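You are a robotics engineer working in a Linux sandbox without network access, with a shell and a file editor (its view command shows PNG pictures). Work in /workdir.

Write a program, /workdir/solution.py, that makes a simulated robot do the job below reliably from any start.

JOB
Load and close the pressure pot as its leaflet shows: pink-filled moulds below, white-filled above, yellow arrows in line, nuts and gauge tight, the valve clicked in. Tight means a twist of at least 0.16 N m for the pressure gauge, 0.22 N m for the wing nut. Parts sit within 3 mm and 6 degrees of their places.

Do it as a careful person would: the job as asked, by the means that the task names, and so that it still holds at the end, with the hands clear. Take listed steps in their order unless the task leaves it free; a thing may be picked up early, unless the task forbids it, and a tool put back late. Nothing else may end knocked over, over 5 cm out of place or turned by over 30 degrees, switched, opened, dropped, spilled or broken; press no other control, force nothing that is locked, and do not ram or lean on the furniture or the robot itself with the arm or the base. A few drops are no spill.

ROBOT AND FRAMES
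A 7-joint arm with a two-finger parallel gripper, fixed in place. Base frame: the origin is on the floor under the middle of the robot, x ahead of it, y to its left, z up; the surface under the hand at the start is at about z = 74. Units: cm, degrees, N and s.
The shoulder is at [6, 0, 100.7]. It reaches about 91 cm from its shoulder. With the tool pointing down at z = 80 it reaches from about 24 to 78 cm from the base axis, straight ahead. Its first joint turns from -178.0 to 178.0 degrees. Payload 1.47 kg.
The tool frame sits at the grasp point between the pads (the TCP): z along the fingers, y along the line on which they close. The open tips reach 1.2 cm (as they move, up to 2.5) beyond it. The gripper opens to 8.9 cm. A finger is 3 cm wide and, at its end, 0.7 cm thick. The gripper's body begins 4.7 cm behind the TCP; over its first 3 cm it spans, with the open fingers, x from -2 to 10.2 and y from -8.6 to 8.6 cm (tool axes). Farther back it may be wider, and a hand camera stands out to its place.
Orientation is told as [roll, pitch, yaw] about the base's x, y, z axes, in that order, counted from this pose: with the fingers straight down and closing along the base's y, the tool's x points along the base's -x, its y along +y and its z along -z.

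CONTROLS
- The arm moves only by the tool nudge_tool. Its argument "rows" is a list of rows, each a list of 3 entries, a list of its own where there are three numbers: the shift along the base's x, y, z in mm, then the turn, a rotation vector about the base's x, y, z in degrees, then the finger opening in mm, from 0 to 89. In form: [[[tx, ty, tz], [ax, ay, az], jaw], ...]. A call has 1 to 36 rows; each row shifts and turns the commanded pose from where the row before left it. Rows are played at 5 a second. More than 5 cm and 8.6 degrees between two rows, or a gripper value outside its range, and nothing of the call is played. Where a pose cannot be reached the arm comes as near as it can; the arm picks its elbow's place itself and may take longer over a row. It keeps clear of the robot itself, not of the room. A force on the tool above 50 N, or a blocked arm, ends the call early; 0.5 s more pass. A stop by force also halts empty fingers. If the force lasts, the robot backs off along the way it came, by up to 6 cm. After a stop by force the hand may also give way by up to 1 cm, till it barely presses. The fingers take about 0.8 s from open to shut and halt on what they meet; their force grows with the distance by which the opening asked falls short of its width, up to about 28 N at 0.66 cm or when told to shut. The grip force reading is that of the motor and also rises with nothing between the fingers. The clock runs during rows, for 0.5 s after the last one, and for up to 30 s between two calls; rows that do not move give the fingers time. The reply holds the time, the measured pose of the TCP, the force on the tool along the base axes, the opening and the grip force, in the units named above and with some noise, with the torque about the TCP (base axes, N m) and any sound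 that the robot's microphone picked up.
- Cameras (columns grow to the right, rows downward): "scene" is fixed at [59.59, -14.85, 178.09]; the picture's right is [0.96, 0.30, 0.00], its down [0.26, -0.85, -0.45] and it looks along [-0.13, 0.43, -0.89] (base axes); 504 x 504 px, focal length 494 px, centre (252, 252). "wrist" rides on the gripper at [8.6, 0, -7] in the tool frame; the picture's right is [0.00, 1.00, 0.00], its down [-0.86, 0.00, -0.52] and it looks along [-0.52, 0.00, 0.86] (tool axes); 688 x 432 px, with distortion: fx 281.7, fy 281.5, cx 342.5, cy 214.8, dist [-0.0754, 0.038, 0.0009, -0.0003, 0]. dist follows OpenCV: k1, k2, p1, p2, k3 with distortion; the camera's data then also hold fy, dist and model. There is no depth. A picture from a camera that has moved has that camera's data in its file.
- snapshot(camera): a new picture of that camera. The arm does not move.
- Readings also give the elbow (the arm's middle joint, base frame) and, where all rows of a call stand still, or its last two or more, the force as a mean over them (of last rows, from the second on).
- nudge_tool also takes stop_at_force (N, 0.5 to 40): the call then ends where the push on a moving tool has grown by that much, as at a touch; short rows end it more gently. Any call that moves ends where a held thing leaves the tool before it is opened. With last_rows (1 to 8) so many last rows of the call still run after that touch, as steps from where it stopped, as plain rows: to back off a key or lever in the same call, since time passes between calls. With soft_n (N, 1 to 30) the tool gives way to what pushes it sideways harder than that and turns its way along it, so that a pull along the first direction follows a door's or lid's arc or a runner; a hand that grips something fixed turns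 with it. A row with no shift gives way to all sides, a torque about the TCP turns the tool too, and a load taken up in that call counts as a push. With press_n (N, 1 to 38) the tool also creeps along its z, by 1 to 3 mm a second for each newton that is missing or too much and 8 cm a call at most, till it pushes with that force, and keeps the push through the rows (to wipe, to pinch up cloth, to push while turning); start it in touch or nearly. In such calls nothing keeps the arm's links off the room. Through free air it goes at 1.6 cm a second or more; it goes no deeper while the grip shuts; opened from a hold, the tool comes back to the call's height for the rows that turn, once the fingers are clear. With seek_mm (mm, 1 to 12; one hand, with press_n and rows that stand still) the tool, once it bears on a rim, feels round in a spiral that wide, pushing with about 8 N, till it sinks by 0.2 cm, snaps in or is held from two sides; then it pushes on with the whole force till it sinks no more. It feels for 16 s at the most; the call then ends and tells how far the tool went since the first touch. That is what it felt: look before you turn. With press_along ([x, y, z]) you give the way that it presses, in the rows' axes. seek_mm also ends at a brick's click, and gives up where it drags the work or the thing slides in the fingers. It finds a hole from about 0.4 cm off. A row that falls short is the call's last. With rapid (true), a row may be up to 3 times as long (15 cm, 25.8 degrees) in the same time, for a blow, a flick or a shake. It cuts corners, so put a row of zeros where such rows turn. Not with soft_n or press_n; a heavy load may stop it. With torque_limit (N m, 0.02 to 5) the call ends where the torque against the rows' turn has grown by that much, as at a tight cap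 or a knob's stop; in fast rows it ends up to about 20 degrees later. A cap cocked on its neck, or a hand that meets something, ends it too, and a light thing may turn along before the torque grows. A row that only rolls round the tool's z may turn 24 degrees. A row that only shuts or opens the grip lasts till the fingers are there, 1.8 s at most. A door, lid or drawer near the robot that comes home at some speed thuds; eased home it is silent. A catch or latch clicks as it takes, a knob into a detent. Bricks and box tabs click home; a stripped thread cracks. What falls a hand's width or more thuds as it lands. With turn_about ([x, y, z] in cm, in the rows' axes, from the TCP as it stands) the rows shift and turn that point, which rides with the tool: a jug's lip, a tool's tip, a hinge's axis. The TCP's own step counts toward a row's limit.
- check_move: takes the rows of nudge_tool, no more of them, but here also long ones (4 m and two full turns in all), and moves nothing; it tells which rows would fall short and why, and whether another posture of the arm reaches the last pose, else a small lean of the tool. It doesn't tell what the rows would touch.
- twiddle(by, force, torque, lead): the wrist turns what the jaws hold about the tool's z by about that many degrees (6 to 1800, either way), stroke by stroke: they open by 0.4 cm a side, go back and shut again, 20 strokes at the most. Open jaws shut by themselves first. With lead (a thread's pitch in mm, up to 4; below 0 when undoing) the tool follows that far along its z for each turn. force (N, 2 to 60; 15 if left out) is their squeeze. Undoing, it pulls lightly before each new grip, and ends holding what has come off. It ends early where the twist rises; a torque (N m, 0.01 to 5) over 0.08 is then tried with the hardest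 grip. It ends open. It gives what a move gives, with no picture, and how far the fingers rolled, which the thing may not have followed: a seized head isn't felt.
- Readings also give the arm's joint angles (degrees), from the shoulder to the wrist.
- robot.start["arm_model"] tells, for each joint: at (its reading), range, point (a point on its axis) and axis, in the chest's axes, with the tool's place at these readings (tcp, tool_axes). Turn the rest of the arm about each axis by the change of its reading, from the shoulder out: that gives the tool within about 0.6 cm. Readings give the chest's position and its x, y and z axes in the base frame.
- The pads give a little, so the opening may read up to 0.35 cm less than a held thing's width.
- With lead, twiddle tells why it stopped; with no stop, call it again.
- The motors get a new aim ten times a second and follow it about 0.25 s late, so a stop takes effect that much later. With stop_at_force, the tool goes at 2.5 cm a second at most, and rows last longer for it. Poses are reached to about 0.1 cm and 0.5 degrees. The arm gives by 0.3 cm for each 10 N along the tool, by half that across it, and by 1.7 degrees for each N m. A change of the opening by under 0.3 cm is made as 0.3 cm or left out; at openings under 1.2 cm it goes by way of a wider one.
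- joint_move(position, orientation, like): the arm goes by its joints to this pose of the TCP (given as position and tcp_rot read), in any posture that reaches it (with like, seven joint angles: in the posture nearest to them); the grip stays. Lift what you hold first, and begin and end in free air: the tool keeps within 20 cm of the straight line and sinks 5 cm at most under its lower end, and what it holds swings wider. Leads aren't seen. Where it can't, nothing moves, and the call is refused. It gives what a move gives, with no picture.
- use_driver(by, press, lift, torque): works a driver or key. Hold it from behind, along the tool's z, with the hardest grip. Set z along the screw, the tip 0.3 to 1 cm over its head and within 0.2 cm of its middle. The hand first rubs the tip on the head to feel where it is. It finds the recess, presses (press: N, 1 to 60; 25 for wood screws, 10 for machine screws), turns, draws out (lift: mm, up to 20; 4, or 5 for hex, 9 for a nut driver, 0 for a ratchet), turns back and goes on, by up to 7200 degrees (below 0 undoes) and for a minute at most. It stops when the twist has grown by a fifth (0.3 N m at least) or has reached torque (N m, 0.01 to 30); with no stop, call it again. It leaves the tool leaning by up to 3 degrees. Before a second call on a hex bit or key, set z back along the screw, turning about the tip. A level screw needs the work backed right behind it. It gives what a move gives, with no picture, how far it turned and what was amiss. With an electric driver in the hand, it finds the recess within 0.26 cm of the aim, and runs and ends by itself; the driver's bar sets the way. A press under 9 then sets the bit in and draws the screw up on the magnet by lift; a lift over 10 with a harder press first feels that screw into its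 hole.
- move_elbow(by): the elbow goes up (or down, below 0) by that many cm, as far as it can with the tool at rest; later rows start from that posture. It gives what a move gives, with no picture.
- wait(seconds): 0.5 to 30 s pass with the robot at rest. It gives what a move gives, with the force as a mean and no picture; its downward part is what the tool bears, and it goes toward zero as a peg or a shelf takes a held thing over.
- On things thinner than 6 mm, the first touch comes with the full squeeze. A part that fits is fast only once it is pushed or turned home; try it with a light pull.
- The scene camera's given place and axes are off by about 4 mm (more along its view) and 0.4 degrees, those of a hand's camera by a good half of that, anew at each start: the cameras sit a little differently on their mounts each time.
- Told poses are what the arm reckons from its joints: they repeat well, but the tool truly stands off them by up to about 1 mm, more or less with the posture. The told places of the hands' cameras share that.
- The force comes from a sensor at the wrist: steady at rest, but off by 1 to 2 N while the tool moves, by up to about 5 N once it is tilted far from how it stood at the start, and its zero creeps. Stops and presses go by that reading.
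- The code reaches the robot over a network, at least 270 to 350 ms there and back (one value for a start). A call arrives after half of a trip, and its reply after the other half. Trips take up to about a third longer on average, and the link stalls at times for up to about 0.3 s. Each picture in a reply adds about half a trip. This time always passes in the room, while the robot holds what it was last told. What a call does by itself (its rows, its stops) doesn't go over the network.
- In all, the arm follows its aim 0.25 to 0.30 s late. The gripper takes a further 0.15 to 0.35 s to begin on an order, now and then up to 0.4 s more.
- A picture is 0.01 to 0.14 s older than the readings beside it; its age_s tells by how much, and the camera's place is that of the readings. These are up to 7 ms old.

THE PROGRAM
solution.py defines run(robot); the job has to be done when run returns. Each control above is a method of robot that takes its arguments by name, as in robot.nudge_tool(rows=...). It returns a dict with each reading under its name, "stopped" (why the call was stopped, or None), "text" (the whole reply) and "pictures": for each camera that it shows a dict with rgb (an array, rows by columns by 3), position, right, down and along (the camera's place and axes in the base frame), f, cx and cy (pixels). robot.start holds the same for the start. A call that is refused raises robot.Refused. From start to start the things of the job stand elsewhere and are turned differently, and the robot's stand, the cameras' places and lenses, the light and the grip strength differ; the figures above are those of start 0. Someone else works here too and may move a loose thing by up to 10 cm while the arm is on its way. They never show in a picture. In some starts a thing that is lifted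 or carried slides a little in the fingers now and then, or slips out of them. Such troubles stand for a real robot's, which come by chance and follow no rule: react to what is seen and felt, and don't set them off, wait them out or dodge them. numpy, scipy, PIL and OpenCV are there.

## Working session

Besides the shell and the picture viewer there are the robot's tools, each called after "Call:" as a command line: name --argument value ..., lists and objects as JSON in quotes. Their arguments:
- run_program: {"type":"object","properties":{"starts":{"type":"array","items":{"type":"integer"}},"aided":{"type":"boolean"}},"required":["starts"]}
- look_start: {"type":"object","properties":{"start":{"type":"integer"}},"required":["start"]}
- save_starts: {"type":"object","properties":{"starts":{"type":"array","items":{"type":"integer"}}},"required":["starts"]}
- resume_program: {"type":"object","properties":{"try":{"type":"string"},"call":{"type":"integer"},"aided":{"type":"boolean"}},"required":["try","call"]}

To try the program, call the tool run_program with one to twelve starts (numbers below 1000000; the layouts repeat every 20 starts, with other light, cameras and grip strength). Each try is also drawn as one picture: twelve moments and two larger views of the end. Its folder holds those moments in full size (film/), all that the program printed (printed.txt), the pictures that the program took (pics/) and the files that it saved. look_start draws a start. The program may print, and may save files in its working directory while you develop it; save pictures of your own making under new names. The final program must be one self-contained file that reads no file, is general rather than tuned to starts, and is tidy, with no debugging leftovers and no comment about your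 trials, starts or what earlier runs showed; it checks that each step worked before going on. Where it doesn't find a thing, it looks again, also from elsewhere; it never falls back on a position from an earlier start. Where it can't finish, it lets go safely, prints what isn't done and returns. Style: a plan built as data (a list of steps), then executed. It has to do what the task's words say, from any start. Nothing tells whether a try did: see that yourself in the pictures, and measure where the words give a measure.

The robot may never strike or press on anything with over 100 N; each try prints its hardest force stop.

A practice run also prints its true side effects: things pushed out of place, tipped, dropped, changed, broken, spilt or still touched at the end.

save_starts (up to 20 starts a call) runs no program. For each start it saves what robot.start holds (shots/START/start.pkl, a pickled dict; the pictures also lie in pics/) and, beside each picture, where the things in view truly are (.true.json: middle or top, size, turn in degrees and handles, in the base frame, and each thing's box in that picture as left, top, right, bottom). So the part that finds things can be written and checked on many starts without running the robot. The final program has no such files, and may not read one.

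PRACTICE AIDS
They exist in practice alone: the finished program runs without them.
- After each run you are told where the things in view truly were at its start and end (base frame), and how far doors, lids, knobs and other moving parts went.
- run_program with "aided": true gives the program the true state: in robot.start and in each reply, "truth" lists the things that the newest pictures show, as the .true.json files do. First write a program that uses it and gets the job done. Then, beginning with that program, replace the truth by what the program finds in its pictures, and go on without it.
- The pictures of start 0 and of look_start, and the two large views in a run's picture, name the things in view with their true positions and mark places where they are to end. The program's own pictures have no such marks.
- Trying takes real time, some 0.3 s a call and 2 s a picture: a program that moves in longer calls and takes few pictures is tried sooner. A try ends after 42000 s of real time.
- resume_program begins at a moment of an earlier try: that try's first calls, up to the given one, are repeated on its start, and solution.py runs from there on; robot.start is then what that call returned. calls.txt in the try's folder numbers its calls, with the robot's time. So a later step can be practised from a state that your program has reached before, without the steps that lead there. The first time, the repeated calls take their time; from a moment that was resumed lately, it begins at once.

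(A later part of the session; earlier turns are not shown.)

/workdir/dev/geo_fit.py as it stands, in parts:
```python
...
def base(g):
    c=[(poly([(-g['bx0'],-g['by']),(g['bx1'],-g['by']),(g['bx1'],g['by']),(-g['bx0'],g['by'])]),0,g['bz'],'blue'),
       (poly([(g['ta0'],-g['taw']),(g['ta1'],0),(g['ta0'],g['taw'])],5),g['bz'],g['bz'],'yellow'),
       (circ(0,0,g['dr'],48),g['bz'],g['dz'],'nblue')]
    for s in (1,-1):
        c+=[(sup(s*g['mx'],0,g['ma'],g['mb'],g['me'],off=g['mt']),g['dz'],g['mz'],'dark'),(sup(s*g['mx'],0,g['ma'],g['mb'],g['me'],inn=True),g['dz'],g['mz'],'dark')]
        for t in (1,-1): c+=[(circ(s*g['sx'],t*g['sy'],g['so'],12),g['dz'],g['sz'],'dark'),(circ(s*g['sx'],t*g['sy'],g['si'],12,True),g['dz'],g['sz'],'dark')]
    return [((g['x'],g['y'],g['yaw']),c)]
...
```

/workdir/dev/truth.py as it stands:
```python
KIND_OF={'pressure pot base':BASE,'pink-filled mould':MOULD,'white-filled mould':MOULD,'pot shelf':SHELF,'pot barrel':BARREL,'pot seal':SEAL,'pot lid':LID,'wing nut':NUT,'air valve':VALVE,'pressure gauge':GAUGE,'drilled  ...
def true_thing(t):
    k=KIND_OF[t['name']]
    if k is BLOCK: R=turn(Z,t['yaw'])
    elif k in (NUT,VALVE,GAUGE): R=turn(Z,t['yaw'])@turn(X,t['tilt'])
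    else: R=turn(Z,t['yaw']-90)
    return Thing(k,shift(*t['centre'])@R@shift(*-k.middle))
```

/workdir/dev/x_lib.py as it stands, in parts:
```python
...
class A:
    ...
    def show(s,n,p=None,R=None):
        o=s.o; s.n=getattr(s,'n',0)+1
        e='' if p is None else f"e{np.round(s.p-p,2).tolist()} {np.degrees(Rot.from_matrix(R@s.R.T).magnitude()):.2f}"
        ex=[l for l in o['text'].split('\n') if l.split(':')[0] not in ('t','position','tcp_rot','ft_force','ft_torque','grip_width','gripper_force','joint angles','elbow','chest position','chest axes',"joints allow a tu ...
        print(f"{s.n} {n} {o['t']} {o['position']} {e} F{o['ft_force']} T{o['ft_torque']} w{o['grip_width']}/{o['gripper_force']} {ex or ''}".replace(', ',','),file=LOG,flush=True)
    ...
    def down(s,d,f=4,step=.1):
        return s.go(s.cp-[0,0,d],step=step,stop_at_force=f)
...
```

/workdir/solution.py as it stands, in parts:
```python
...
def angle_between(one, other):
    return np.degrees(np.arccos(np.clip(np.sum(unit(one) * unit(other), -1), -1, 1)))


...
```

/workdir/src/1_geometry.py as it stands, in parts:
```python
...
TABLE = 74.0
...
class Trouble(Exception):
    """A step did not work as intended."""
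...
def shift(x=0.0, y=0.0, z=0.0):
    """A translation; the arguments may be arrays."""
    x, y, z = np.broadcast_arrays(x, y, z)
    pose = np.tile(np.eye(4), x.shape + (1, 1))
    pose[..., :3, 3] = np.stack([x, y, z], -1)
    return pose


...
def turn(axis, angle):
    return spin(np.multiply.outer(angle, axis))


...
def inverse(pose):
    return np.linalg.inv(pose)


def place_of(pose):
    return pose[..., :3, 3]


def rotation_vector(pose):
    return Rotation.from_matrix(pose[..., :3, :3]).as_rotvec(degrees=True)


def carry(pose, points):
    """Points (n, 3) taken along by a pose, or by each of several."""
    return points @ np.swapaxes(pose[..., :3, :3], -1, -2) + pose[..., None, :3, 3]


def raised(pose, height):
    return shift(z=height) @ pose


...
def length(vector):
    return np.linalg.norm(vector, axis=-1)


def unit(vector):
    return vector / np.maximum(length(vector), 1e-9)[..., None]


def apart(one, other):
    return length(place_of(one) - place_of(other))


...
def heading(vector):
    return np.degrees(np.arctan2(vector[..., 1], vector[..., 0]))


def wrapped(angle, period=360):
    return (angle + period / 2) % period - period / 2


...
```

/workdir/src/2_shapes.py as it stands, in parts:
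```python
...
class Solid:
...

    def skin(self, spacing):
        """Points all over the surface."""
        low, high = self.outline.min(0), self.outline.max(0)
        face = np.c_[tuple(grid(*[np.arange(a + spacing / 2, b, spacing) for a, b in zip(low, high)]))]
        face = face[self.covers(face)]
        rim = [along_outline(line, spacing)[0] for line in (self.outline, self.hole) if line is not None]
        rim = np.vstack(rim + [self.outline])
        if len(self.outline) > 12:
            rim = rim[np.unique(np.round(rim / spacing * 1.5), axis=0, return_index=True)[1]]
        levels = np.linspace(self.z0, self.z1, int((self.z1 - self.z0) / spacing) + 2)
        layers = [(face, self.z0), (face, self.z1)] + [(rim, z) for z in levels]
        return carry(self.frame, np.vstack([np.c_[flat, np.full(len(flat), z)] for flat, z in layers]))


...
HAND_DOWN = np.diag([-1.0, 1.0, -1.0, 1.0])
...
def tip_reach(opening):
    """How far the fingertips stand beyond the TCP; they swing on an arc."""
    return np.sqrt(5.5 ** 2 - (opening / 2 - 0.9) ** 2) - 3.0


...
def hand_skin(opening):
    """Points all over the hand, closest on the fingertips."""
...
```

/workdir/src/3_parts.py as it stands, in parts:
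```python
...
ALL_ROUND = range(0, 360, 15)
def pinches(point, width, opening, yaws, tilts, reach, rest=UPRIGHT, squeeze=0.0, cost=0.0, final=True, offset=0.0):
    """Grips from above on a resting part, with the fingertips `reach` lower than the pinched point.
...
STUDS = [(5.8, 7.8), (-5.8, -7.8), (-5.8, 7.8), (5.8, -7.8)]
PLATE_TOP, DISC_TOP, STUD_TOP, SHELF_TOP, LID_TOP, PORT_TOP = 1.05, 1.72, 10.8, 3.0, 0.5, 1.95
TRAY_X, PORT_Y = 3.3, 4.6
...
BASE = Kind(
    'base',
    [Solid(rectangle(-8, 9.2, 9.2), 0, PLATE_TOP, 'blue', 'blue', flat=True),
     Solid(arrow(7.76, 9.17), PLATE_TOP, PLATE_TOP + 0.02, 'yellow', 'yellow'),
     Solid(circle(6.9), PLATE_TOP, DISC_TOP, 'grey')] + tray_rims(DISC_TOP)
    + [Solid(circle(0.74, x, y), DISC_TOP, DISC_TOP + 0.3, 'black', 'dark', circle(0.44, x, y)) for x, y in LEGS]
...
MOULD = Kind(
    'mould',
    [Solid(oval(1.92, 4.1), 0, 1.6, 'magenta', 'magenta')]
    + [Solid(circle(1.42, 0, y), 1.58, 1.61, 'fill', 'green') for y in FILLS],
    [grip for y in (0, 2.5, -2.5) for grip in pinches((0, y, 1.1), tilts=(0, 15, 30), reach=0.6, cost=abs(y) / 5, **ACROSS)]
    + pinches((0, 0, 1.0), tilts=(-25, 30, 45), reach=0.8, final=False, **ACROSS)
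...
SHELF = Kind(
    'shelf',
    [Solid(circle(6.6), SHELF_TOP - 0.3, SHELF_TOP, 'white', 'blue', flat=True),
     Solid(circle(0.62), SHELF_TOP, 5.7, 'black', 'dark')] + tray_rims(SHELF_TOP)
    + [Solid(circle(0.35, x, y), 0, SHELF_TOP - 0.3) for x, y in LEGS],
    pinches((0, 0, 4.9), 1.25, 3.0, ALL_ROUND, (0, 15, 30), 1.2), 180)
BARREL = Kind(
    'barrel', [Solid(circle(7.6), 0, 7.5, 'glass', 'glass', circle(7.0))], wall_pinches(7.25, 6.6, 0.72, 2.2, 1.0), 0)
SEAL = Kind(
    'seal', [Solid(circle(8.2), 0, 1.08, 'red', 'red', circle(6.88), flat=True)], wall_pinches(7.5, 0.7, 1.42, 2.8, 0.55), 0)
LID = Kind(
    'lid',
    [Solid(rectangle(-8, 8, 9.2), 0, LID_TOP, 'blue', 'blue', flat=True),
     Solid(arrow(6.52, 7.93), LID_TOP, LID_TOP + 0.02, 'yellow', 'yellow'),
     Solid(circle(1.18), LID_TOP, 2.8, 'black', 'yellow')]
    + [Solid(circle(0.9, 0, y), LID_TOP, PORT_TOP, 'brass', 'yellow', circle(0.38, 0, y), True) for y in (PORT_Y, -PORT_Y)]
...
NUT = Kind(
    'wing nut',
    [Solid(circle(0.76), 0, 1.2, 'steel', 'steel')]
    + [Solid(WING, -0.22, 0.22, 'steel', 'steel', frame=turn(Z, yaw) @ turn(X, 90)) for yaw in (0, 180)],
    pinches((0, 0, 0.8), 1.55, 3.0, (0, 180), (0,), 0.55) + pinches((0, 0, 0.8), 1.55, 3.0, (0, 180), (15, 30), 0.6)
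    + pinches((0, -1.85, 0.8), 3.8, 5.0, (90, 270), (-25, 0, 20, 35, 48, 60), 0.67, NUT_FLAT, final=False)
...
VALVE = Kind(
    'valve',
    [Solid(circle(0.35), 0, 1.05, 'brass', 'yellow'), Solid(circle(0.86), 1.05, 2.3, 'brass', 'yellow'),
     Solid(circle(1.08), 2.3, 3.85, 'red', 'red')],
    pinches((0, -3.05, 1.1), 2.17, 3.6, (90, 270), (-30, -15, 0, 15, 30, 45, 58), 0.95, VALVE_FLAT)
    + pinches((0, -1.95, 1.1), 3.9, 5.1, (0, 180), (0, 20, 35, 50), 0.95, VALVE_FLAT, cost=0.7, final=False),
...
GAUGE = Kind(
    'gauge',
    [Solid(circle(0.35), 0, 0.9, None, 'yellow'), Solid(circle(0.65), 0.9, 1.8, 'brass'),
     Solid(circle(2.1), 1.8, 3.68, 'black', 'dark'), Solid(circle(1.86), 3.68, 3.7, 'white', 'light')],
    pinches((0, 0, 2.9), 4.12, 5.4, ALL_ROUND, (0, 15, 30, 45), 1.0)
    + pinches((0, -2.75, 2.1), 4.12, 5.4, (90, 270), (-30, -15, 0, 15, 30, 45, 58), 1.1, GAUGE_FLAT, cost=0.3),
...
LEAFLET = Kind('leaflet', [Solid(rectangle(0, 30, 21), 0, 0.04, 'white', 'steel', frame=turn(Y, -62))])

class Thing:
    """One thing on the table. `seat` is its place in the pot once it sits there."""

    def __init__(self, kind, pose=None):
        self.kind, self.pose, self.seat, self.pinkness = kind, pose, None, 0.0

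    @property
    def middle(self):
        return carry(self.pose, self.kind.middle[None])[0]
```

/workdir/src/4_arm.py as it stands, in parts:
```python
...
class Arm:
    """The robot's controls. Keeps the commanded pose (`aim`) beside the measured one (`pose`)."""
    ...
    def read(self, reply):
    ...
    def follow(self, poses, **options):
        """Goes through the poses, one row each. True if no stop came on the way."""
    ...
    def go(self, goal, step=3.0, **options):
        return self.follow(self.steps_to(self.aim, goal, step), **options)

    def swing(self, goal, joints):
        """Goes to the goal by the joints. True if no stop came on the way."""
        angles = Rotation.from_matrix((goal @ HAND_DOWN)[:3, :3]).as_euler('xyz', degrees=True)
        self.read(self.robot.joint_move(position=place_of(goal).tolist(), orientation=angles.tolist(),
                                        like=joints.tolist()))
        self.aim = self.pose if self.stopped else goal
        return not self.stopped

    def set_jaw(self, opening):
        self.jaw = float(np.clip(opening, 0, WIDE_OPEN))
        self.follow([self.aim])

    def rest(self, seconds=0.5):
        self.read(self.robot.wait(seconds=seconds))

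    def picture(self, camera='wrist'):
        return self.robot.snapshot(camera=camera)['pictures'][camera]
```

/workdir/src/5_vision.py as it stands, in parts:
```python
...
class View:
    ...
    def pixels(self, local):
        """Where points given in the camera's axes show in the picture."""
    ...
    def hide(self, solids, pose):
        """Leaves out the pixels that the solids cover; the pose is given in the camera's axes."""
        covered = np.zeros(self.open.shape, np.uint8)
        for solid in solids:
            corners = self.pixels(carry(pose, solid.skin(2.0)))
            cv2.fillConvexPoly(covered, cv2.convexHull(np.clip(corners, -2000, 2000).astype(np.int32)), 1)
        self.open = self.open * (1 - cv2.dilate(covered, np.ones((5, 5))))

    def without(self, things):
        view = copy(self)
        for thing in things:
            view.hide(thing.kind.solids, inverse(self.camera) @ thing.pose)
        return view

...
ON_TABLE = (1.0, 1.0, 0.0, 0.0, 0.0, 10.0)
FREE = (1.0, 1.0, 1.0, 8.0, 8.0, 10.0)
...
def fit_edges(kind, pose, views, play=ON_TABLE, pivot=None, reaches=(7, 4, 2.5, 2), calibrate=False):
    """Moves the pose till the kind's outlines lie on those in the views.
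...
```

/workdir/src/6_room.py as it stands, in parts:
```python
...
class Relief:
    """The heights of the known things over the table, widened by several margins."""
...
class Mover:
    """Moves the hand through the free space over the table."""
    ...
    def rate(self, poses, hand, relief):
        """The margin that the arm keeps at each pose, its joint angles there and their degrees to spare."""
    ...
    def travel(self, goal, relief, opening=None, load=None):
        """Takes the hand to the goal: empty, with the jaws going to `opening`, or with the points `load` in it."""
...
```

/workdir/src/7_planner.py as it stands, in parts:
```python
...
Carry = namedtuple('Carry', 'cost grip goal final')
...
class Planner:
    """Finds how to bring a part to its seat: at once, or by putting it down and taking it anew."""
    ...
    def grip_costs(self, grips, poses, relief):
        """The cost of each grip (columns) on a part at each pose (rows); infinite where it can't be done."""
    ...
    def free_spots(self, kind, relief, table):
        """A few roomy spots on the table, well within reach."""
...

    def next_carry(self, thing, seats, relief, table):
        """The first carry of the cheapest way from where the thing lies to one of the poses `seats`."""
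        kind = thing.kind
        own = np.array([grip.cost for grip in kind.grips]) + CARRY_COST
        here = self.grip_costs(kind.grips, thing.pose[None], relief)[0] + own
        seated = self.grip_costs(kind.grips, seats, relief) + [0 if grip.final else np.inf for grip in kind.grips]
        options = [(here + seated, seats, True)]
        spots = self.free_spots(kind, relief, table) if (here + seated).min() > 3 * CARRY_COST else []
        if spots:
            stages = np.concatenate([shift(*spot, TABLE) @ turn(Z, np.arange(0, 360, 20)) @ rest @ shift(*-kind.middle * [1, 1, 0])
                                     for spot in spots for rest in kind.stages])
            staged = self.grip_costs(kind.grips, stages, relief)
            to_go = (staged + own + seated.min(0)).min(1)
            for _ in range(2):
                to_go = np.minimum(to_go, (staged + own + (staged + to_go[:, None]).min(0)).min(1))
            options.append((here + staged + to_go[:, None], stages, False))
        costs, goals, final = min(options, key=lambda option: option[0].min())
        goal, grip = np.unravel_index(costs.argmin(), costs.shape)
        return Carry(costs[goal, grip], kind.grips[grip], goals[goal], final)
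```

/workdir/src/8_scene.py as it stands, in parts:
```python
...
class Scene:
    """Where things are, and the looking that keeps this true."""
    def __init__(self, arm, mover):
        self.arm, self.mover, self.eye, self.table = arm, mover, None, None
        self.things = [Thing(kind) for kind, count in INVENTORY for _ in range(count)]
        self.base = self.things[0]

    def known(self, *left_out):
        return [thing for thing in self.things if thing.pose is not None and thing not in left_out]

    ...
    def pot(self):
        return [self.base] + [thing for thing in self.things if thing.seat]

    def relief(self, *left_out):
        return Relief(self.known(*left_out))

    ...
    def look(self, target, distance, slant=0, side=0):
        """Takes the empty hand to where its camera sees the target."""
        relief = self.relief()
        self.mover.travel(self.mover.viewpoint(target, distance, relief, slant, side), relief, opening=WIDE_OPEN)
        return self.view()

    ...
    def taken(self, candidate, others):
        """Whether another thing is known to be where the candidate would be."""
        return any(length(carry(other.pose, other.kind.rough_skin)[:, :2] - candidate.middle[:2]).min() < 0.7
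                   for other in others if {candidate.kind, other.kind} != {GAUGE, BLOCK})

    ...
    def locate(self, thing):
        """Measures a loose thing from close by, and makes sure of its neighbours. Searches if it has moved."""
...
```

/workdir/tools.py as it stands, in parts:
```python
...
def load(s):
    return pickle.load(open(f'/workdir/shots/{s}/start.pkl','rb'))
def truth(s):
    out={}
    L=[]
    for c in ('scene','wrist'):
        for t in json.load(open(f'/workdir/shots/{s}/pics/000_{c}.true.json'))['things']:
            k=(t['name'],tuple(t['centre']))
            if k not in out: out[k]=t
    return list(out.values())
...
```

View /workdir/view/a.png

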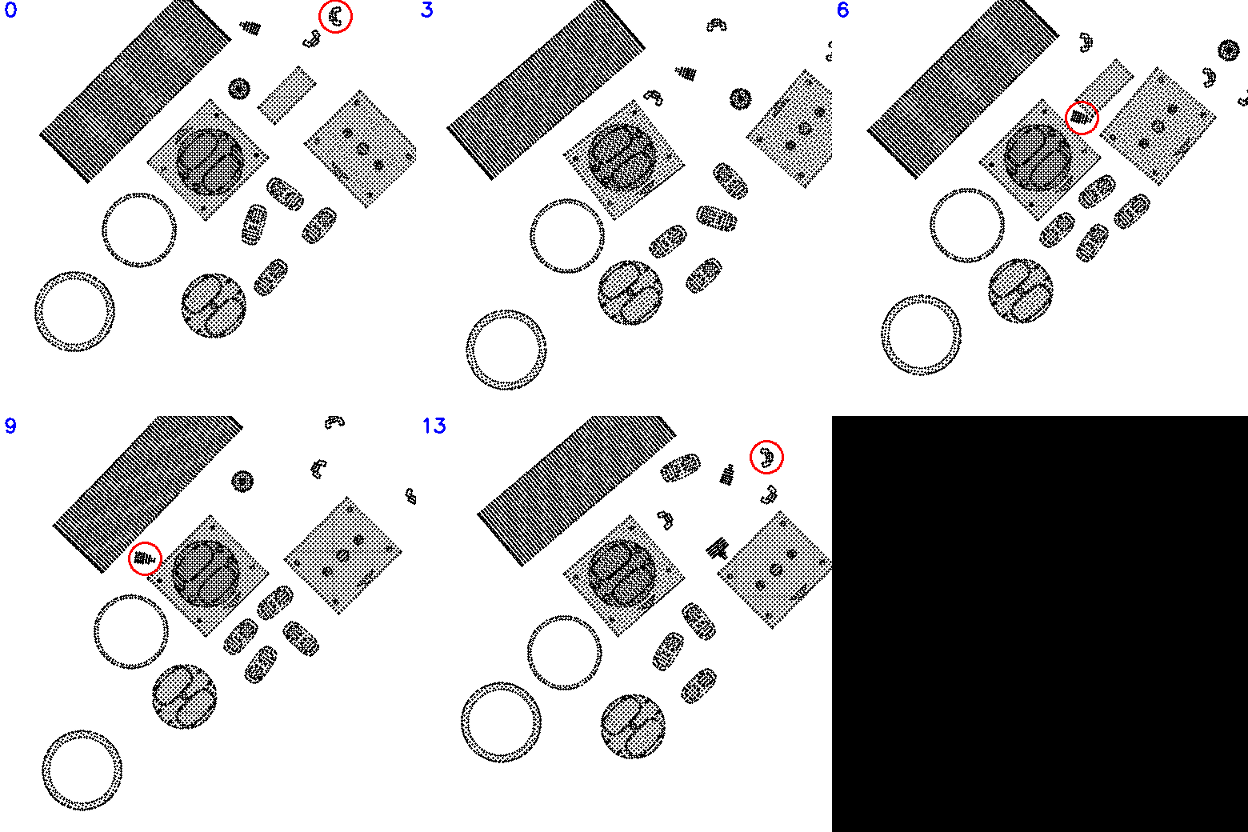

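```bash
cd /workdir; python3 - <<'E'
def sub(p,a,b):
    s=open(p).read(); assert a in s,(p,a); open(p,'w').write(s.replace(a,b))
sub('src/4_arm.py','''    def swing(self''','''    def close_in(self, goal, step=3.0, **options):
        """Like `go`, but makes up for what the measured pose lacks of the commanded one."""
        return self.go(goal @ inverse(self.pose) @ self.aim, step, **options)

    def swing(self''')
sub('src/2_shapes.py','''    def skin(self, spacing):''','''    def convex_pieces(self):
        """The corners of convex pieces that make up the solid."""
        flats = [self.outline]
        if self.hole is not None and np.ptp(self.hole) > 3:
            flats = [np.vstack([np.roll(line, -first, 0)[:4] for line in (self.outline, self.hole)])
                     for first in range(0, len(self.hole), 3)]
        return [carry(self.frame, np.vstack([np.c_[flat, np.full(len(flat), z)] for z in (self.z0, self.z1)])) for flat in flats]

    def skin(self, spacing):''')
sub('src/5_vision.py','''        for solid in solids:
            corners = self.pixels(carry(pose, solid.skin(2.0)))
''','''        for piece in (piece for solid in solids if solid.colour != 'glass' for piece in solid.convex_pieces()):
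            corners = self.pixels(carry(pose, piece))
''')
sub('src/7_planner.py','''    def next_carry(''','''    def relocation(self, thing, relief, table):
        """A carry that only brings a thing to a roomy spot, lying as it does, if need be in a rough grip."""
        kind, middle = thing.kind, thing.middle
        floor = carry(thing.pose, kind.skin)[:, 2].min()
        lie = shift(-middle[0], -middle[1], -floor) @ thing.pose
        grips = list(kind.grips)
        if kind.radius < 3.5:
            grips += pinches((0, 0, 1.1), 0.0, round(2 * kind.radius + 0.7, 1), ALL_ROUND, (0, 20, 35, 50, 62), 0.95, lie,
                             cost=3, final=False)
        stages = [shift(*spot, TABLE) @ turn(Z, np.arange(0, 360, 20)) @ lie for spot in self.free_spots(kind, relief, table)]
        if not stages:
            raise Trouble('there is no room on the table')
        stages = np.concatenate(stages)
        costs = (self.grip_costs(grips, thing.pose[None], relief) + self.grip_costs(grips, stages, relief)
                 + [grip.cost for grip in grips])
        goal, grip = np.unravel_index(costs.argmin(), costs.shape)
        if not np.isfinite(costs[goal, grip]):
            raise Trouble(f'there is no way to take hold of the {kind.name}')
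        return Carry(costs[goal, grip], grips[grip], stages[goal], False)

    def next_carry(''')
sub('src/7_planner.py','''        return Carry(costs[goal, grip], kind.grips[grip], goals[goal], final)''','''        if not np.isfinite(costs[goal, grip]):
            return self.relocation(thing, relief, table)
        return Carry(costs[goal, grip], kind.grips[grip], goals[goal], final)''')
sub('src/3_parts.py','''class Thing:''','''class Seat:
    """A part's place in the pot, told from the part in the seat `support`.

    `depth` is how far the part goes down between close neighbours; `any_yaw` lets it be turned any way.
    """

    def __init__(self, kind, support, place, depth, any_yaw=False, pink=False):
        self.kind, self.support, self.place, self.depth, self.pink = kind, support, shift(*place), depth, pink
        self.period = 0 if any_yaw else kind.period


BASE_SEAT = Seat(BASE, None, (0, 0, 0), 0)
LOWER_TRAYS = [Seat(MOULD, BASE_SEAT, (x, 0, DISC_TOP), 0.3, pink=True) for x in (-TRAY_X, TRAY_X)]
SHELF_SEAT = Seat(SHELF, BASE_SEAT, (0, 0, DISC_TOP), 0.3)
UPPER_TRAYS = [Seat(MOULD, SHELF_SEAT, (x, 0, SHELF_TOP), 0.3) for x in (-TRAY_X, TRAY_X)]
BARREL_SEAT = Seat(BARREL, BASE_SEAT, (0, 0, 1.15), 5.2)
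SEAL_SEAT = Seat(SEAL, BASE_SEAT, (0, 0, 7.95), 0.7)
LID_SEAT = Seat(LID, BASE_SEAT, (0, 0, 9.05), 1.75)
NUT_SEATS = [Seat(NUT, LID_SEAT, (x, y, 1.35), 0.4, any_yaw=True) for x, y in STUDS]
VALVE_PORT = Seat(VALVE, LID_SEAT, (0, PORT_Y, 1.35), 0.6)
GAUGE_PORT = Seat(GAUGE, LID_SEAT, (0, -PORT_Y, 1.35), 0.6)


class Thing:''')
sub('src/3_parts.py','`seat` is its place in the pot once it sits there.','`seat` is set once it sits in the pot.')
sub('src/8_scene.py','''        self.base = self.things[0]
''','''        self.base = self.things[0]
        self.base.seat = BASE_SEAT
''')
sub('src/8_scene.py','''        return [self.base] + [thing for thing in self.things if thing.seat]
''','''        return [thing for thing in self.things if thing.seat]

    def occupant(self, seat):
        return next((thing for thing in self.things if thing.seat is seat), None)

    def seat_pose(self, seat):
        """Where a seat is, also while its support is still missing."""
        support = self.occupant(seat.support)
        return (support.pose if support else self.seat_pose(seat.support)) @ seat.place
''')
s=open('src/8_scene.py').read().rstrip('\n')+'''

    def refit(self, thing, views, play=ON_TABLE, **options):
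        """Fits a thing where it is thought to be, leaving out what stands higher."""
        higher = [other for other in self.known(thing) if other.kind is not LEAFLET and other.pose[2, 3] > thing.pose[2, 3] + 0.3]
        return fit_edges(thing.kind, thing.pose, [view.without(higher) for view in views], play, **options)

    def move_pot(self, part, pose):
        """Notes a new pose of one part of the pot; after more than a slight change the others go along."""
        change = pose @ inverse(part.pose)
        for thing in self.pot() if apart(pose, part.pose) > 0.25 else [part]:
            thing.pose = change @ thing.pose

    def track_pot(self, seat, views):
        """Brings the pose of a seat's support up to date. False if the views don't show it there."""
        support = self.occupant(seat.support)
        fit = self.refit(support, views, (0.3, 0.3, 0, 0, 0, 2))
        if fit.support < 0.4:
            return fit.samples < 40
        self.move_pot(support, fit.pose)
        return True

    def inspect(self, thing, seat):
        """Measures a part in the pot from two sides."""
        views = [self.look(thing.middle, 17 + thing.kind.radius, 25, side) for side in (-60, 60)]
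        if not self.track_pot(seat, views):
            raise Trouble('the pot has moved')
        return self.refit(thing, views, FREE)


'''
open('src/8_scene.py','w').write(s)
E
cat > src/9_hand.py <<'E'
# ---------------------------------------------------------------- handling parts

IN_HAND = (0.4, 0.05, 0.4, 1.5, 6.0, 1.5)


class Hand:
    """Picks parts up, carries them and puts them down. `hold` is the held part's pose in the tool's axes."""

    def __init__(self, scene):
        self.scene, self.arm, self.mover = scene, scene.arm, scene.mover
        self.thing = self.grip = self.hold = None

    def headroom(self, thing, tool, opening):
        """How far the tool has to rise from a pose for the fingertips to pass over the thing."""
        return carry(thing.pose, thing.kind.rough_skin)[:, 2].max() + 1.0 - carry(tool, hand_skin(opening))[:, 2].min()

    def pick(self, thing, grip):
        arm, scene = self.arm, self.scene
        height = self.headroom(thing, thing.pose @ grip.pose, grip.opening)
        self.mover.travel(raised(thing.pose @ grip.pose, height), scene.relief(), opening=grip.opening)
        fit = scene.refit(thing, [scene.view()], (0.3, 0.3, 0, 0, 0, 4))
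        if fit.samples > 20 and fit.support < 0.25:
            raise Trouble(f'the {thing.kind.name} has moved')
        if fit.support > 0.5:
            thing.pose = fit.pose
        tool = thing.pose @ grip.pose
        arm.close_in(raised(tool, height - 0.7))
        arm.close_in(tool, 0.3, stop_at_force=6)
        short = arm.pose[2, 3] - tool[2, 3]
        if short > 0.3:
            raise Trouble(f'the fingers met something beside the {thing.kind.name}')
        arm.set_jaw(grip.squeeze)
        arm.rest()
        if arm.width < max(0.3, grip.width - 0.6) or grip.width and arm.width > grip.width + 0.5:
            raise Trouble(f'the fingers did not close properly on the {thing.kind.name}')
        self.thing, self.grip, self.hold = thing, grip, inverse(raised(tool, short)) @ thing.pose
        arm.go(raised(arm.aim, 2.0), 0.5, stop_at_force=20)
        self.sight()

    def check_grip(self):
        self.thing.pose = self.arm.pose @ self.hold
        if 'left the tool' in self.arm.text or self.arm.width < max(0.3, self.grip.width - 0.7):
            thing, self.thing = self.thing, None
            raise Trouble(f'the {thing.kind.name} slipped out')

    def sight(self):
        """Measures how the part sits in the fingers, and gives the view."""
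        self.check_grip()
        view, thing = self.scene.view(), self.thing
        if self.grip.width:
            fit = fit_edges(thing.kind, thing.pose, [view], IN_HAND, self.arm.pose @ shift(z=tip_reach(self.arm.width) - 0.6))
            if fit.support > 0.4:
                thing.pose, self.hold = fit.pose, inverse(self.arm.pose) @ fit.pose
        return view

    def bring(self, pose):
        """Carries the part to a pose."""
        self.mover.travel(pose @ inverse(self.hold), self.scene.relief(self.thing), load=carry(self.hold, self.thing.kind.rough_skin))

    def lower(self, pose, clear):
        """Lowers the part till it touches, from `clear` over the pose on slowly. Gives how high it stands."""
        self.arm.close_in(raised(pose, clear) @ inverse(self.hold), 0.3, stop_at_force=4)
        if not self.arm.stopped:
            self.arm.close_in(raised(pose, -0.25) @ inverse(self.hold), 0.15, stop_at_force=4)
        self.check_grip()
        return self.thing.pose[2, 3] - pose[2, 3]

    def let_go(self):
        thing, self.thing = self.thing, None
        self.arm.set_jaw(self.grip.opening)
        self.arm.go(raised(self.arm.aim, max(1.0, self.headroom(thing, self.arm.pose, self.grip.opening))), 1.0)

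    def set_down(self, pose):
        """Puts the part on the table."""
        self.bring(raised(pose, 1.5))
        self.sight()
        self.lower(pose, 0.7)
        self.let_go()

    def fit_in(self, pose, seat):
        """Puts the part into a seat, lining the two up in the camera's picture."""
        in_seat = inverse(self.scene.seat_pose(seat)) @ pose
        self.bring(raised(pose, seat.depth + 0.9))
        for _ in range(3):
            pose = self.line_up(seat, in_seat)
            if self.lower(pose, seat.depth + 0.3) < 0.17 or self.feel_in(pose) < 0.17:
                return self.let_go()
            self.arm.go(raised(self.arm.aim, pose[2, 3] + seat.depth + 0.9 - self.thing.pose[2, 3]), 0.5)
        raise Trouble(f'the {seat.kind.name} does not go into its place')

    def line_up(self, seat, in_seat):
        """Brings the part right over its seat, and gives the pose in which it is to end."""
        for _ in range(3):
            if not self.scene.track_pot(seat, [self.sight()]):
                raise Trouble('the pot has moved')
            pose = self.scene.seat_pose(seat) @ in_seat
            hover = raised(pose, seat.depth + 0.9)
            if apart(hover, self.thing.pose) < 0.25:
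                break
            self.arm.close_in(hover @ inverse(self.hold), 0.5, stop_at_force=6)
        return pose

    def feel_in(self, pose):
        """Feels round for the way in. Gives how high the part then stands."""
        self.arm.follow([self.arm.aim] * 5, press_n=8, seek_mm=3, press_along=[0, 0, -1])
        self.check_grip()
        return self.thing.pose[2, 3] - pose[2, 3]


E
cat > src/a_fasten.py <<'E'
# ---------------------------------------------------------------- fastening

FORK, FORK_OPEN, FORK_SLACK = 2.2, 5.0, 29
NUT_PITCH, GAUGE_PITCH = 0.125, 0.1
NUT_TWIST, GAUGE_TWIST = 0.33, 0.25
VALVE_PRESSES = pinches((0, 0, 3.85), 0.0, 0.0, ALL_ROUND, (0, 15, 30), 0.0)


class Fastener:
    """Turns the nuts and the gauge and presses the valve home. Angles count clockwise, the way that tightens."""

    def __init__(self, scene, planner):
        self.scene, self.planner, self.arm, self.mover = scene, planner, scene.arm, scene.mover

    def free_arc(self, tool_at, opening, thing):
        """The first and last angle of the longest arc on which the tool's poses are in reach and clear."""
        angles = np.arange(0, 360, 10.0)
        margin, joints, _ = self.mover.rate(tool_at(angles), hand_skin(opening), self.scene.relief(thing))
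        order = np.roll(np.arange(36), -joints[:, 6].argmin())
        free = np.r_[False, (margin[order] >= 0) & (np.abs(joints[order, 6]) < 155), False]
        starts, ends = np.flatnonzero(np.diff(free)).reshape(-1, 2).T
        if not len(starts):
            return 0.0, 0.0
        best = (ends - starts).argmax()
        return angles[order[starts[best]]], angles[order[starts[best]]] + 10.0 * (ends - starts - 1)[best]

    def sweep(self, tool_at, start, end, step, **options):
        """Turns the tool from one angle toward another, and gives the angle that it came to."""
        angles = np.linspace(start, end, int(abs(end - start) / step) + 2)
        if self.arm.follow(tool_at(angles[1:]), **options):
            return end
        if 'torque' not in self.arm.stopped:
            raise Trouble(self.arm.stopped)
        left = rotation_vector(tool_at(angles) @ inverse(self.arm.pose))
        return angles[length(left).argmin()]

    def twist(self, axis_point):
        """The torque that the tool meets about the vertical through a point."""
        lever = (place_of(self.arm.pose) - axis_point) / 100
        return (self.arm.torque + np.cross(lever, self.arm.force))[2]

    def fork_for(self, nut):
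        """Tool poses by angle that straddle a nut's wings, leaning as little as the reach allows, and their arc."""
        centre = place_of(self.scene.seat_pose(nut.seat)) - 0.35 * Z + 0.95 * Z
        across = unit(np.cross(centre - self.mover.chain.shoulder, Z))
        for lean in (0, 4, 8, 12, 16, 20):
            def tool_at(angles):
                return shift(*centre) @ turn(across, lean) @ turn(-Z, angles) @ HAND_DOWN @ shift(z=0.8 - tip_reach(FORK))
            first, last = self.free_arc(tool_at, FORK_OPEN, nut)
            if last - first >= 190 + FORK_SLACK:
                return tool_at, (first + last + 180 + FORK_SLACK) / 2
        raise Trouble('a nut is out of reach')

    def turn_nut(self, nut, twist, far):
        """Turns a nut till it resists with the twist, by half turns; `far` degrees of this may go fast.

        Gives the degrees that it went.
        """
        arm = self.arm
        tool_at, last = self.fork_for(nut)
        angle = last - FORK_SLACK - 20 - (last - FORK_SLACK - 20 + heading(nut.pose[:3, 0])) % 180
        self.mover.travel(raised(tool_at(angle), 3.0), self.scene.relief(), opening=FORK_OPEN)
        arm.close_in(raised(tool_at(angle), 2.3))
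        if not arm.close_in(tool_at(angle), 0.4, stop_at_force=8):
            raise Trouble('the fingers met something beside a nut')
        offset = place_of(arm.aim - tool_at(angle))
        def aim_at(angles):
            return shift(*offset) @ tool_at(angles)
        turned = 0.0
        while turned < 3400:
            idle = self.twist(place_of(nut.pose))
            arm.set_jaw(FORK)
            if arm.width > FORK + 0.5:
                raise Trouble('the fingers did not get round the wings')
            fast = turned + 180 < far
            reached = self.sweep(aim_at, angle, last, 21 if fast else 3 if twist < 0.2 else 1.5, torque_limit=0.15 if fast else twist)
            stopped, met = arm.stopped, self.twist(place_of(nut.pose)) - idle
            went = max(reached - angle - FORK_SLACK, 0)
            turned += went
            nut.pose = nut.pose @ turn(-Z, went) @ shift(z=-NUT_PITCH * went / 360)
            if stopped:
                arm.go(aim_at(reached - 10))
            arm.set_jaw(FORK_OPEN)
            if stopped:
                arm.go(raised(arm.aim, 3.0), 1.0)
                return turned, met
            angle = self.sweep(aim_at, last, last - 180 - FORK_SLACK, 21)
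        raise Trouble('a nut turns without getting tight')

    def turn_gauge(self, gauge):
        """Turns the gauge by its head till it is tight."""
        arm = self.arm
        axis = self.scene.seat_pose(gauge.seat)
        for tilt in (0, 10, 20, 30):
            grip = pinches((0, 0, 2.9), 4.12, 5.2, (0,), (tilt,), 0.9)[0]
            def tool_at(angles):
                return axis @ turn(-Z, angles) @ grip.pose
            first, last = self.free_arc(tool_at, grip.opening, gauge)
            if last - first >= 140 - 3 * tilt:
                break
        else:
            raise Trouble('the gauge is out of reach')
        self.mover.travel(raised(tool_at(first), 3.2), self.scene.relief(), opening=grip.opening)
        turned = 0.0
        arm.close_in(raised(tool_at(first), 2.5))
        if not arm.close_in(tool_at(first), 0.4, stop_at_force=8):
            raise Trouble('the fingers met something beside the gauge')
        offset = place_of(arm.aim - tool_at(first))
        while turned < 2200:
            def aim_at(angles):
                return shift(*offset) @ shift(z=-GAUGE_PITCH * np.minimum(turned + angles - first, 1200) / 360) @ tool_at(angles)
            idle = self.twist(place_of(axis))
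            arm.set_jaw(0)
            if abs(arm.width - grip.width) > 0.5:
                raise Trouble('the fingers did not close properly on the gauge')
            end = last if turned > 800 else min(last, first + 850 - turned)
            reached = self.sweep(aim_at, first, end, 1.5 if turned > 800 else 7, torque_limit=GAUGE_TWIST)
            stopped, met = arm.stopped, self.twist(place_of(axis)) - idle
            arm.set_jaw(grip.opening)
            if stopped:
                arm.go(raised(arm.aim, 3.0), 1.0)
                return turned + reached - first, met
            self.sweep(aim_at, reached, first, 7 if tilt else 21)
            turned += reached - first
        raise Trouble('the gauge turns without getting tight')

    def press_valve(self, valve):
        """Presses on the valve's cap with the shut fingertips, harder and harder. True once it has clicked."""
        arm, pose = self.arm, self.scene.seat_pose(valve.seat)
        costs = self.planner.grip_costs(VALVE_PRESSES, raised(pose, -0.5)[None], self.scene.relief(valve))[0]
        costs += [press.cost for press in VALVE_PRESSES]
        if not np.isfinite(costs.min()):
            raise Trouble('the valve is out of reach')
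        tool = pose @ VALVE_PRESSES[costs.argmin()].pose
        self.mover.travel(raised(tool, 1.5), self.scene.relief(), opening=0.0)
        arm.close_in(raised(tool, 0.7))
        arm.close_in(raised(tool, -0.9), 0.15, stop_at_force=4)
        clicked = False
        for force in (15, 26, 38):
            if not clicked:
                arm.follow([arm.aim] * 12, press_n=force, press_along=[0, 0, -1])
                clicked = 'snap' in arm.text or 'click' in arm.text
        arm.go(raised(arm.aim, 2.5), 1.0)
        return clicked


E
cat > src/b_job.py <<'E'
# ---------------------------------------------------------------- the job

class Job:
    """The actions that the plan's steps name. Each raises Trouble unless it has seen or felt that it worked."""

    def __init__(self, robot):
        self.arm = Arm(robot)
        self.mover = Mover(self.arm)
        self.scene = Scene(self.arm, self.mover)
        self.planner = Planner(self.mover)
        self.hand = Hand(self.scene)
        self.fastener = Fastener(self.scene, self.planner)

    def survey(self):
        self.scene.survey()

    def calibrate(self):
        self.scene.calibrate()

    def choose(self, seat):
        """The loose part that goes into a seat."""
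        loose = self.scene.loose(seat.kind)
        if not seat.pink:
            return min(loose, key=lambda thing: length(thing.middle - self.scene.base.middle))
        if max(thing.pinkness for thing in loose) < 0.4:
            for thing in loose:
                self.scene.locate(thing)
        pinkest = max(loose, key=lambda thing: thing.pinkness)
        if pinkest.pinkness < 0.2:
            raise Trouble('no pink-filled mould is to be seen')
        return pinkest

    def install(self, seat):
        """Brings a part to its seat, by way of the table where it needs a new grip."""
        scene, hand, thing = self.scene, self.hand, self.choose(seat)
        for _ in range(6):
            scene.locate(thing)
            seats = scene.seat_pose(seat) @ turn(Z, np.arange(0, 360, seat.period or 15))
            move = self.planner.next_carry(thing, seats, scene.relief(thing), scene.table)
            hand.pick(thing, move.grip)
            if move.final:
                hand.fit_in(move.goal, seat)
                return self.confirm(thing, seat)
            hand.set_down(move.goal)
        raise Trouble(f'the {seat.kind.name} does not come to lie so that it can be fitted')

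    def confirm(self, thing, seat):
        """Makes sure that a part sits in its seat."""
        fit = self.scene.inspect(thing, seat)
        pose = self.scene.seat_pose(seat)
        yaw = heading((inverse(pose) @ fit.pose)[:3, 0])
        thing.pose, thing.seat = pose @ turn(Z, yaw - wrapped(yaw, seat.period) if seat.period else yaw), seat

    def make_room(self, seats):
        """Moves small parts away that would be hard to get at once these seats are taken."""
        scene = self.scene
        coming = [Thing(seat.kind, scene.seat_pose(seat)) for seat in seats]
        for thing in scene.loose(NUT) + scene.loose(VALVE) + scene.loose(GAUGE):
            now, later = (self.planner.grip_costs(thing.kind.grips, thing.pose[None], Relief(scene.known(thing) + more))[0]
                          for more in ([], coming))
            if later.min() > 2.5 and np.isfinite(later).sum() < np.isfinite(now).sum():
                scene.locate(thing)
                move = self.planner.relocation(thing, Relief(scene.known(thing)), scene.table)
                self.hand.pick(thing, move.grip)
                self.hand.set_down(move.goal)

    def run_down(self, seat):
        self.fastener.turn_nut(self.scene.occupant(seat), 0.08, 2000)

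    def tighten(self, seats):
        for _ in range(2):
            for seat in seats:
                self.fastener.turn_nut(self.scene.occupant(seat), NUT_TWIST, 0)

    def click_valve(self):
        if not self.fastener.press_valve(self.scene.occupant(VALVE_PORT)):
            raise Trouble('the valve did not click')

    def tighten_gauge(self):
        self.fastener.turn_gauge(self.scene.occupant(GAUGE_PORT))

    def withdraw(self):
        self.scene.look(place_of(self.scene.base.pose) + 12 * Z, 32, 30)

    def recover(self):
        """Puts down what the hand holds, and gets the hand clear."""
        hand, arm = self.hand, self.arm
        if hand.thing:
            hand.check_grip()
            thing = hand.thing
            spot = self.planner.free_spots(thing.kind, self.scene.relief(thing), self.scene.table)[0]
            hand.set_down(shift(*(spot - thing.middle[:2]), TABLE - carry(thing.pose, thing.kind.skin)[:, 2].min()) @ thing.pose)
        arm.set_jaw(max(arm.jaw, arm.width + 1))
        arm.go(raised(arm.aim, 3.0), 1.0)


Step = namedtuple('Step', 'text action arguments', defaults=[()])

PLAN = [
    Step('find the parts', Job.survey),
    Step('measure the base', Job.calibrate),
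    *[Step('put a pink-filled mould on the base', Job.install, [seat]) for seat in LOWER_TRAYS],
    Step('stand the shelf over them', Job.install, [SHELF_SEAT]),
    *[Step('put a white-filled mould on the shelf', Job.install, [seat]) for seat in UPPER_TRAYS],
    Step('make room round the pot', Job.make_room, [[BARREL_SEAT, LID_SEAT, *NUT_SEATS]]),
    Step('put the barrel on', Job.install, [BARREL_SEAT]),
    Step('put the seal on the barrel', Job.install, [SEAL_SEAT]),
    Step('put the lid on with the arrows in line', Job.install, [LID_SEAT]),
    *[step for seat in NUT_SEATS for step in (Step('put a wing nut on its stud', Job.install, [seat]),
                                              Step('run the wing nut down', Job.run_down, [seat]))],
    Step('tighten the wing nuts crosswise', Job.tighten, [NUT_SEATS]),
    Step('put the valve in its port', Job.install, [VALVE_PORT]),
    Step('press the valve till it clicks', Job.click_valve),
    Step('put the gauge in its port', Job.install, [GAUGE_PORT]),
    Step('screw the gauge tight', Job.tighten_gauge),
    Step('take the hand away', Job.withdraw),
]
ATTEMPTS = 3


def perform(job, step, refusal):
    """Does one step, anew after trouble. Gives the last trouble if it could not be done."""
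    for _ in range(ATTEMPTS):
        try:
            return step.action(job, *step.arguments)
        except (Trouble, refusal) as trouble:
            reason = str(trouble)
        try:
            job.recover()
        except (Trouble, refusal):
            pass
    return reason


def run(robot):
    job = Job(robot)
    for number, step in enumerate(PLAN):
        reason = perform(job, step, robot.Refused)
        if reason:
            print(f'Stopped: {reason}. Not done:', '; '.join(left.text for left in PLAN[number:]))
            return
    print('The pressure pot is loaded and closed.')
E
ls runs/014_start1 runs/014_start1/pics | head -30; head -c 600 runs/014_start1/calls.txt; python3 -c "
import pickle
d=pickle.load(open('/workdir/runs/014_start1/data.pkl','rb')); print(d[0].keys()); print(d[0]['truth'][:2])"; cat runs/014_start1/pics/001_wrist.json | head -c 700
```

```text
runs/014_start1:
calls.txt
data.pkl
film
film.png
pics
printed.txt
solution.py

runs/014_start1/pics:
000_scene.json
000_scene.png
000_wrist.json
000_wrist.png
002_wrist.json
002_wrist.png
003_scene.json
003_scene.png
005_wrist.json
005_wrist.png
007_wrist.json
007_wrist.png
010_wrist.json
010_wrist.png
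012_wrist.json
012_wrist.png
015_wrist.json
015_wrist.png
016_scene.json
016_scene.png
1 3.6 s joint_move
2 4.0 s snapshot
3 4.6 s snapshot
4 7.2 s joint_move
5 7.5 s snapshot
6 9.4 s joint_move
7 9.8 s snapshot
8 11.6 s joint_move
9 12.0 s snapshot
10 13.9 s joint_move
11 14.3 s snapshot
12 16.2 s joint_move
13 16.6 s snapshot
14 17.1 s snapshot
15 20.7 s joint_move
16 21.1 s snapshot
17 24.9 s joint_move
18 25.4 s snapshot
19 30.1 s joint_move
20 30.5 s snapshot
21 33.7 s joint_move
22 34.0 s snapshot
23 37.7 s joint_move
24 38.1 s snapshot
25 40.3 s joint_move
26 40.7 s snapshot
27 43.1 s joint_move
28 43.4 s snapshot
29 45.3 s joint_move
30 45.7 s snapshot
31 48.5 s joint_modict_keys(['position', 'right', 'down', 'along', 'f', 'cx', 'cy', 'fy', 'dist', 'model', 'age_s', 'rgb', 'name', 'tool', 'w', 'camera', 'truth'])
[{'name': 'pressure pot base', 'centre': [55.6, 19.4, 79.4], 'size': [18.4, 17.2, 10.8], 'yaw': -101.0, 'tilt': 0, 'foot_top_z': [74.0, 84.8]}, {'name': 'pot shelf', 'centre': [36.5, 41.6, 76.9], 'size': [13.2, 13.2, 5.8], 'yaw': -71.0, 'tilt': 0, 'foot_top_z': [74.0, 79.8]}]cat: runs/014_start1/pics/001_wrist.json: No such file or directory
```

```bash
cd /workdir; wc -l src/*.py; grep -n "def relocation\|def close_in\|def convex_pieces\|class Seat\|def track_pot\|def inspect" src/*.py; echo "print(len(PLAN))" | dev/v; cat runs/014_start1/pics/002_wrist.json | head -c 600
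```

```text
  116 src/1_geometry.py
  124 src/2_shapes.py
  155 src/3_parts.py
  127 src/4_arm.py
  300 src/5_vision.py
  130 src/6_room.py
   85 src/7_planner.py
  177 src/8_scene.py
  109 src/9_hand.py
  146 src/a_fasten.py
  142 src/b_job.py
 1611 total
src/2_shapes.py:57:    def convex_pieces(self):
src/3_parts.py:122:class Seat:
src/4_arm.py:105:    def close_in(self, goal, step=3.0, **options):
src/7_planner.py:43:    def relocation(self, thing, relief, table):
src/8_scene.py:161:    def track_pot(self, seat, views):
src/8_scene.py:170:    def inspect(self, thing, seat):
25
{"position": [53.45, -27.25, 116.35], "right": [-0.4993, -0.8664, 0.0015], "down": [-0.8664, 0.4993, 0.0046], "along": [-0.0047, 0.001, -1.0], "f": 281.7, "cx": 342.5, "cy": 214.8, "fy": 281.5, "dist": [-0.0754, 0.038, 0.0009, -0.0003, 0], "model": "radial", "age_s": 0.096}
```

```bash
cd /workdir; cat > dev/shim.py <<'E'


# ================= dev shim
import pickle, time, traceback, sys
_L=open('log.txt','w'); _M=dict(pics={},fits=[],states={},calls={}); _S=dict(n=CALL0,t=0,truth=[],job=None,depth=0,troubles=[])
_KINDS={k.name:k for k in globals().values() if isinstance(k,Kind)}
_SEATS=[BASE_SEAT,*LOWER_TRAYS,SHELF_SEAT,*UPPER_TRAYS,BARREL_SEAT,SEAL_SEAT,LID_SEAT,*NUT_SEATS,VALVE_PORT,GAUGE_PORT]
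def _f(a,d=2): return '('+' '.join('%.*f'%(d,x) for x in np.ravel(a))+')'
def _log(*a): print(*a,file=_L); _L.flush()
class _Proxy:
    def __init__(s,robot): s.r=robot; s.Refused=robot.Refused; s.start=dict(robot.start)
    def __getattr__(s,name):
        def call(**k):
            try: o=getattr(s.r,name)(**k)
            except s.r.Refused as e: _log('   REFUSED',name,str(e)[:300]); raise
            _S['n']+=1; n=_S['n']; _S['t']=o.get('t',_S['t'])
            if name=='snapshot':
                p=o['pictures'][k['camera']]; p['n']=n; _S['truth']=o.get('truth',[]); a=_S['job'].arm
                _M['pics'][n]=dict({x:y for x,y in p.items() if x!='rgb'},truth=_S['truth'],tool=a.pose,w=a.width)
            else:
                _M['calls'][n]=(name,k,{x:y for x,y in o.items() if x not in('pictures','truth')})
                ex={x:y for x,y in k.items() if x not in('rows','position','orientation','like','press_along')}
                r=k.get('rows'); tx=[l for l in o['text'].split('\n') if any(w in l for w in('heard','left the','sank','felt','short'))]
                _log('   c%d %.0fs'%(n,_S['t']),name[:5],*(['%dr'%len(r),_f(np.sum([x[0] for x in r],0),1),'%.0f°'%length(np.sum([x[1] for x in r],0)),'j%.0f'%r[-1][2]] if r else []),ex or '','>',_f(o['position']),'F'+_f(o['ft_force'],1),'Tz%.2f'%o['ft_torque'][2],'w%.2f'%o['grip_width'],str(o['stopped'] or '')[:70],' | '.join(tx)[:250])
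            return o
        return call
def _err(kind,pose):
    c=[true_thing(t) for t in _S['truth'] if t['name'] in KIND_OF and KIND_OF[t['name']].name==kind.name]
    if not c: return None
    m=Thing(kind,pose).middle; o=min(c,key=lambda o:length(o.middle-m))
    return np.r_[m-o.middle,wrapped(heading(pose[:3,0])-heading(o.pose[:3,0]),kind.period) if kind.period else 0]
_fit=fit_edges
def fit_edges(kind,pose,views,play=ON_TABLE,pivot=None,*a,**k):
    f=_fit(kind,pose,views,play,pivot,*a,**k); who=sys._getframe(1).f_code.co_name; who=sys._getframe(2).f_code.co_name if who=='refit' else who
    if who not in('<listcomp>','settle'):
        e=_err(kind,f.pose); d=f.pose@inverse(pose); job=_S['job']
        _M['fits'].append(dict(who=who,kind=kind.name,pose=pose,pics=[v.picture['n'] for v in views],play=play,pivot=pivot,fit=tuple(f),err=e,mount=views[0].eye.mount,things=_things(job),step=_S.get('step')))
        if who!='gone' or f.support<.4: _log('  fit#%d'%(len(_M['fits'])-1),who,kind.name,[v.picture['n'] for v in views],'s%.2f n%d'%(f.support,f.samples),'d'+_f(Thing(kind,f.pose).middle-Thing(kind,pose).middle),_f(rotation_vector(d),1),'' if e is None else 'err'+_f(e))
    return f
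def _things(job): return [(t.kind.name,t.pose,None if t.seat is None else _SEATS.index(t.seat),t.pinkness) for t in job.scene.things]
def _trace(cls,name,show=lambda a,r:''):
    fn=getattr(cls,name)
    def w(*a,**k):
        _log(' >',name,*[x.kind.name for x in a if hasattr(x,'kind')]); r=fn(*a,**k); s=show(a,r)
        if s: _log(' =',name,s)
        return r
    setattr(cls,name,w)
def _tilt(p): return '%.0f'%angle_between(p[:3,2],-Z)
_trace(Scene,'locate',lambda a,r:_f(a[1].middle)+' pink%.2f err'%a[1].pinkness+_f(_err(a[1].kind,a[1].pose) if _err(a[1].kind,a[1].pose) is not None else []))
_trace(Scene,'search_table',lambda a,r:'missing '+str([t.kind.name for t in r]))
for _n in('next_carry','relocation'): _trace(Planner,_n,lambda a,r:'cost%.1f w%.1f final%d tilt %s>%s'%(r.cost,r.grip.width,r.final,_tilt(a[1].pose@r.grip.pose),_tilt(r.goal@r.grip.pose)))
for _n in('pick','set_down','fit_in','let_go'): _trace(Hand,_n)
for _n in('lower','feel_in'): _trace(Hand,_n,lambda a,r:'%.2f'%r)
for _n in('turn_nut','turn_gauge','press_valve'): _trace(Fastener,_n,lambda a,r:str(r))
_trace(Job,'recover')
_init=Trouble.__init__
def _ti(s,*a): _init(s,*a); _log('!! TROUBLE',*a); _S['troubles'].append('%d:%s'%(_S.get('step',-1),str(a[0])[:60]))
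Trouble.__init__=_ti
_perform=perform
def perform(job,step,refusal):
    i=[k for k,s in enumerate(PLAN) if s is step][0]; _S['step']=i; _S['job']=job; sc=job.scene
    if STATE and i<STATE['step']: return None
    if STATE and i==STATE['step']:
        for t,(k,p,s,pk) in zip(sc.things,STATE['things']): t.pose,t.seat,t.pinkness=None if p is None else np.array(p),None if s is None else _SEATS[s],pk
        sc.eye=Eye.__new__(Eye); sc.eye.__dict__.update({k:np.array(v,np.float32 if k=='table_rgb' else float) for k,v in STATE['eye'].items()}); sc.table=np.array(STATE['table'],np.float32); job.arm.aim=np.array(STATE['aim']); job.arm.jaw=STATE['jaw']
    if i>LAST: return 'dev stop'
    if sc.eye: _M['states'][i]=dict(step=i,call=_S['n'],things=_things(job),eye=dict(sc.eye.__dict__),table=sc.table,aim=job.arm.aim,jaw=job.arm.jaw,start=_S['start'])
    _log('STEP',i,step.text,'call',_S['n'],'t%.0f cpu%.0f'%(_S['t'],time.process_time()))
    return _perform(job,step,refusal)
_run=run
def run(robot):
    p=_Proxy(robot); keys=('arm_model','chest position','chest axes')
    if STATE: p.start.update(STATE['start'])
    _S['start']={k:p.start[k] for k in keys}
    import io,contextlib; out=io.StringIO()
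    try:
        with contextlib.redirect_stdout(out): _run(p)
    except Exception: _log(traceback.format_exc()); print(traceback.format_exc()[-600:])
    finally:
        if _S['job'] and _S['job'].scene.eye: _M['eye']=dict(_S['job'].scene.eye.__dict__); _M['end']=_things(_S['job'])
        pickle.dump(_M,open('meta.pkl','wb')); _log(out.getvalue()); print(out.getvalue()[:70].strip(),_S['troubles'][:8])
E
cat > dev/build.py <<'E'
#!/usr/bin/env python3
"""build.py [final] [last=N] [from=RUN:STEP]"""
import sys,glob,pickle,json,numpy as np
a=dict(x.split('=') if '=' in x else (x,1) for x in sys.argv[1:])
s=''.join(open(f).read() for f in sorted(glob.glob('/workdir/src/*.py')))
if 'final' not in a:
    st=None; call=0
    if 'from' in a:
        r,i=a['from'].split(':'); d=glob.glob(f'/workdir/runs/{r}*')[0]; st=pickle.load(open(d+'/meta.pkl','rb'))['states'][int(i)]; call=st['call']; print('resume',d.split('/')[-1],'call',call)
        st=json.loads(json.dumps(st,default=lambda o:o.tolist()))
    s+='\n\nSTATE=%r\nCALL0=%d\nLAST=%s\n'%(st,call,a.get('last',99))+open('/workdir/dev/truth.py').read()+open('/workdir/dev/shim.py').read()
    if 'extra' in a: s+=open(a['extra']).read()
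compile(s,'s','exec'); open('/workdir/solution.py','w').write(s)
E
chmod +x dev/build.py; dev/build.py last=10
```

```text
(no output)
```

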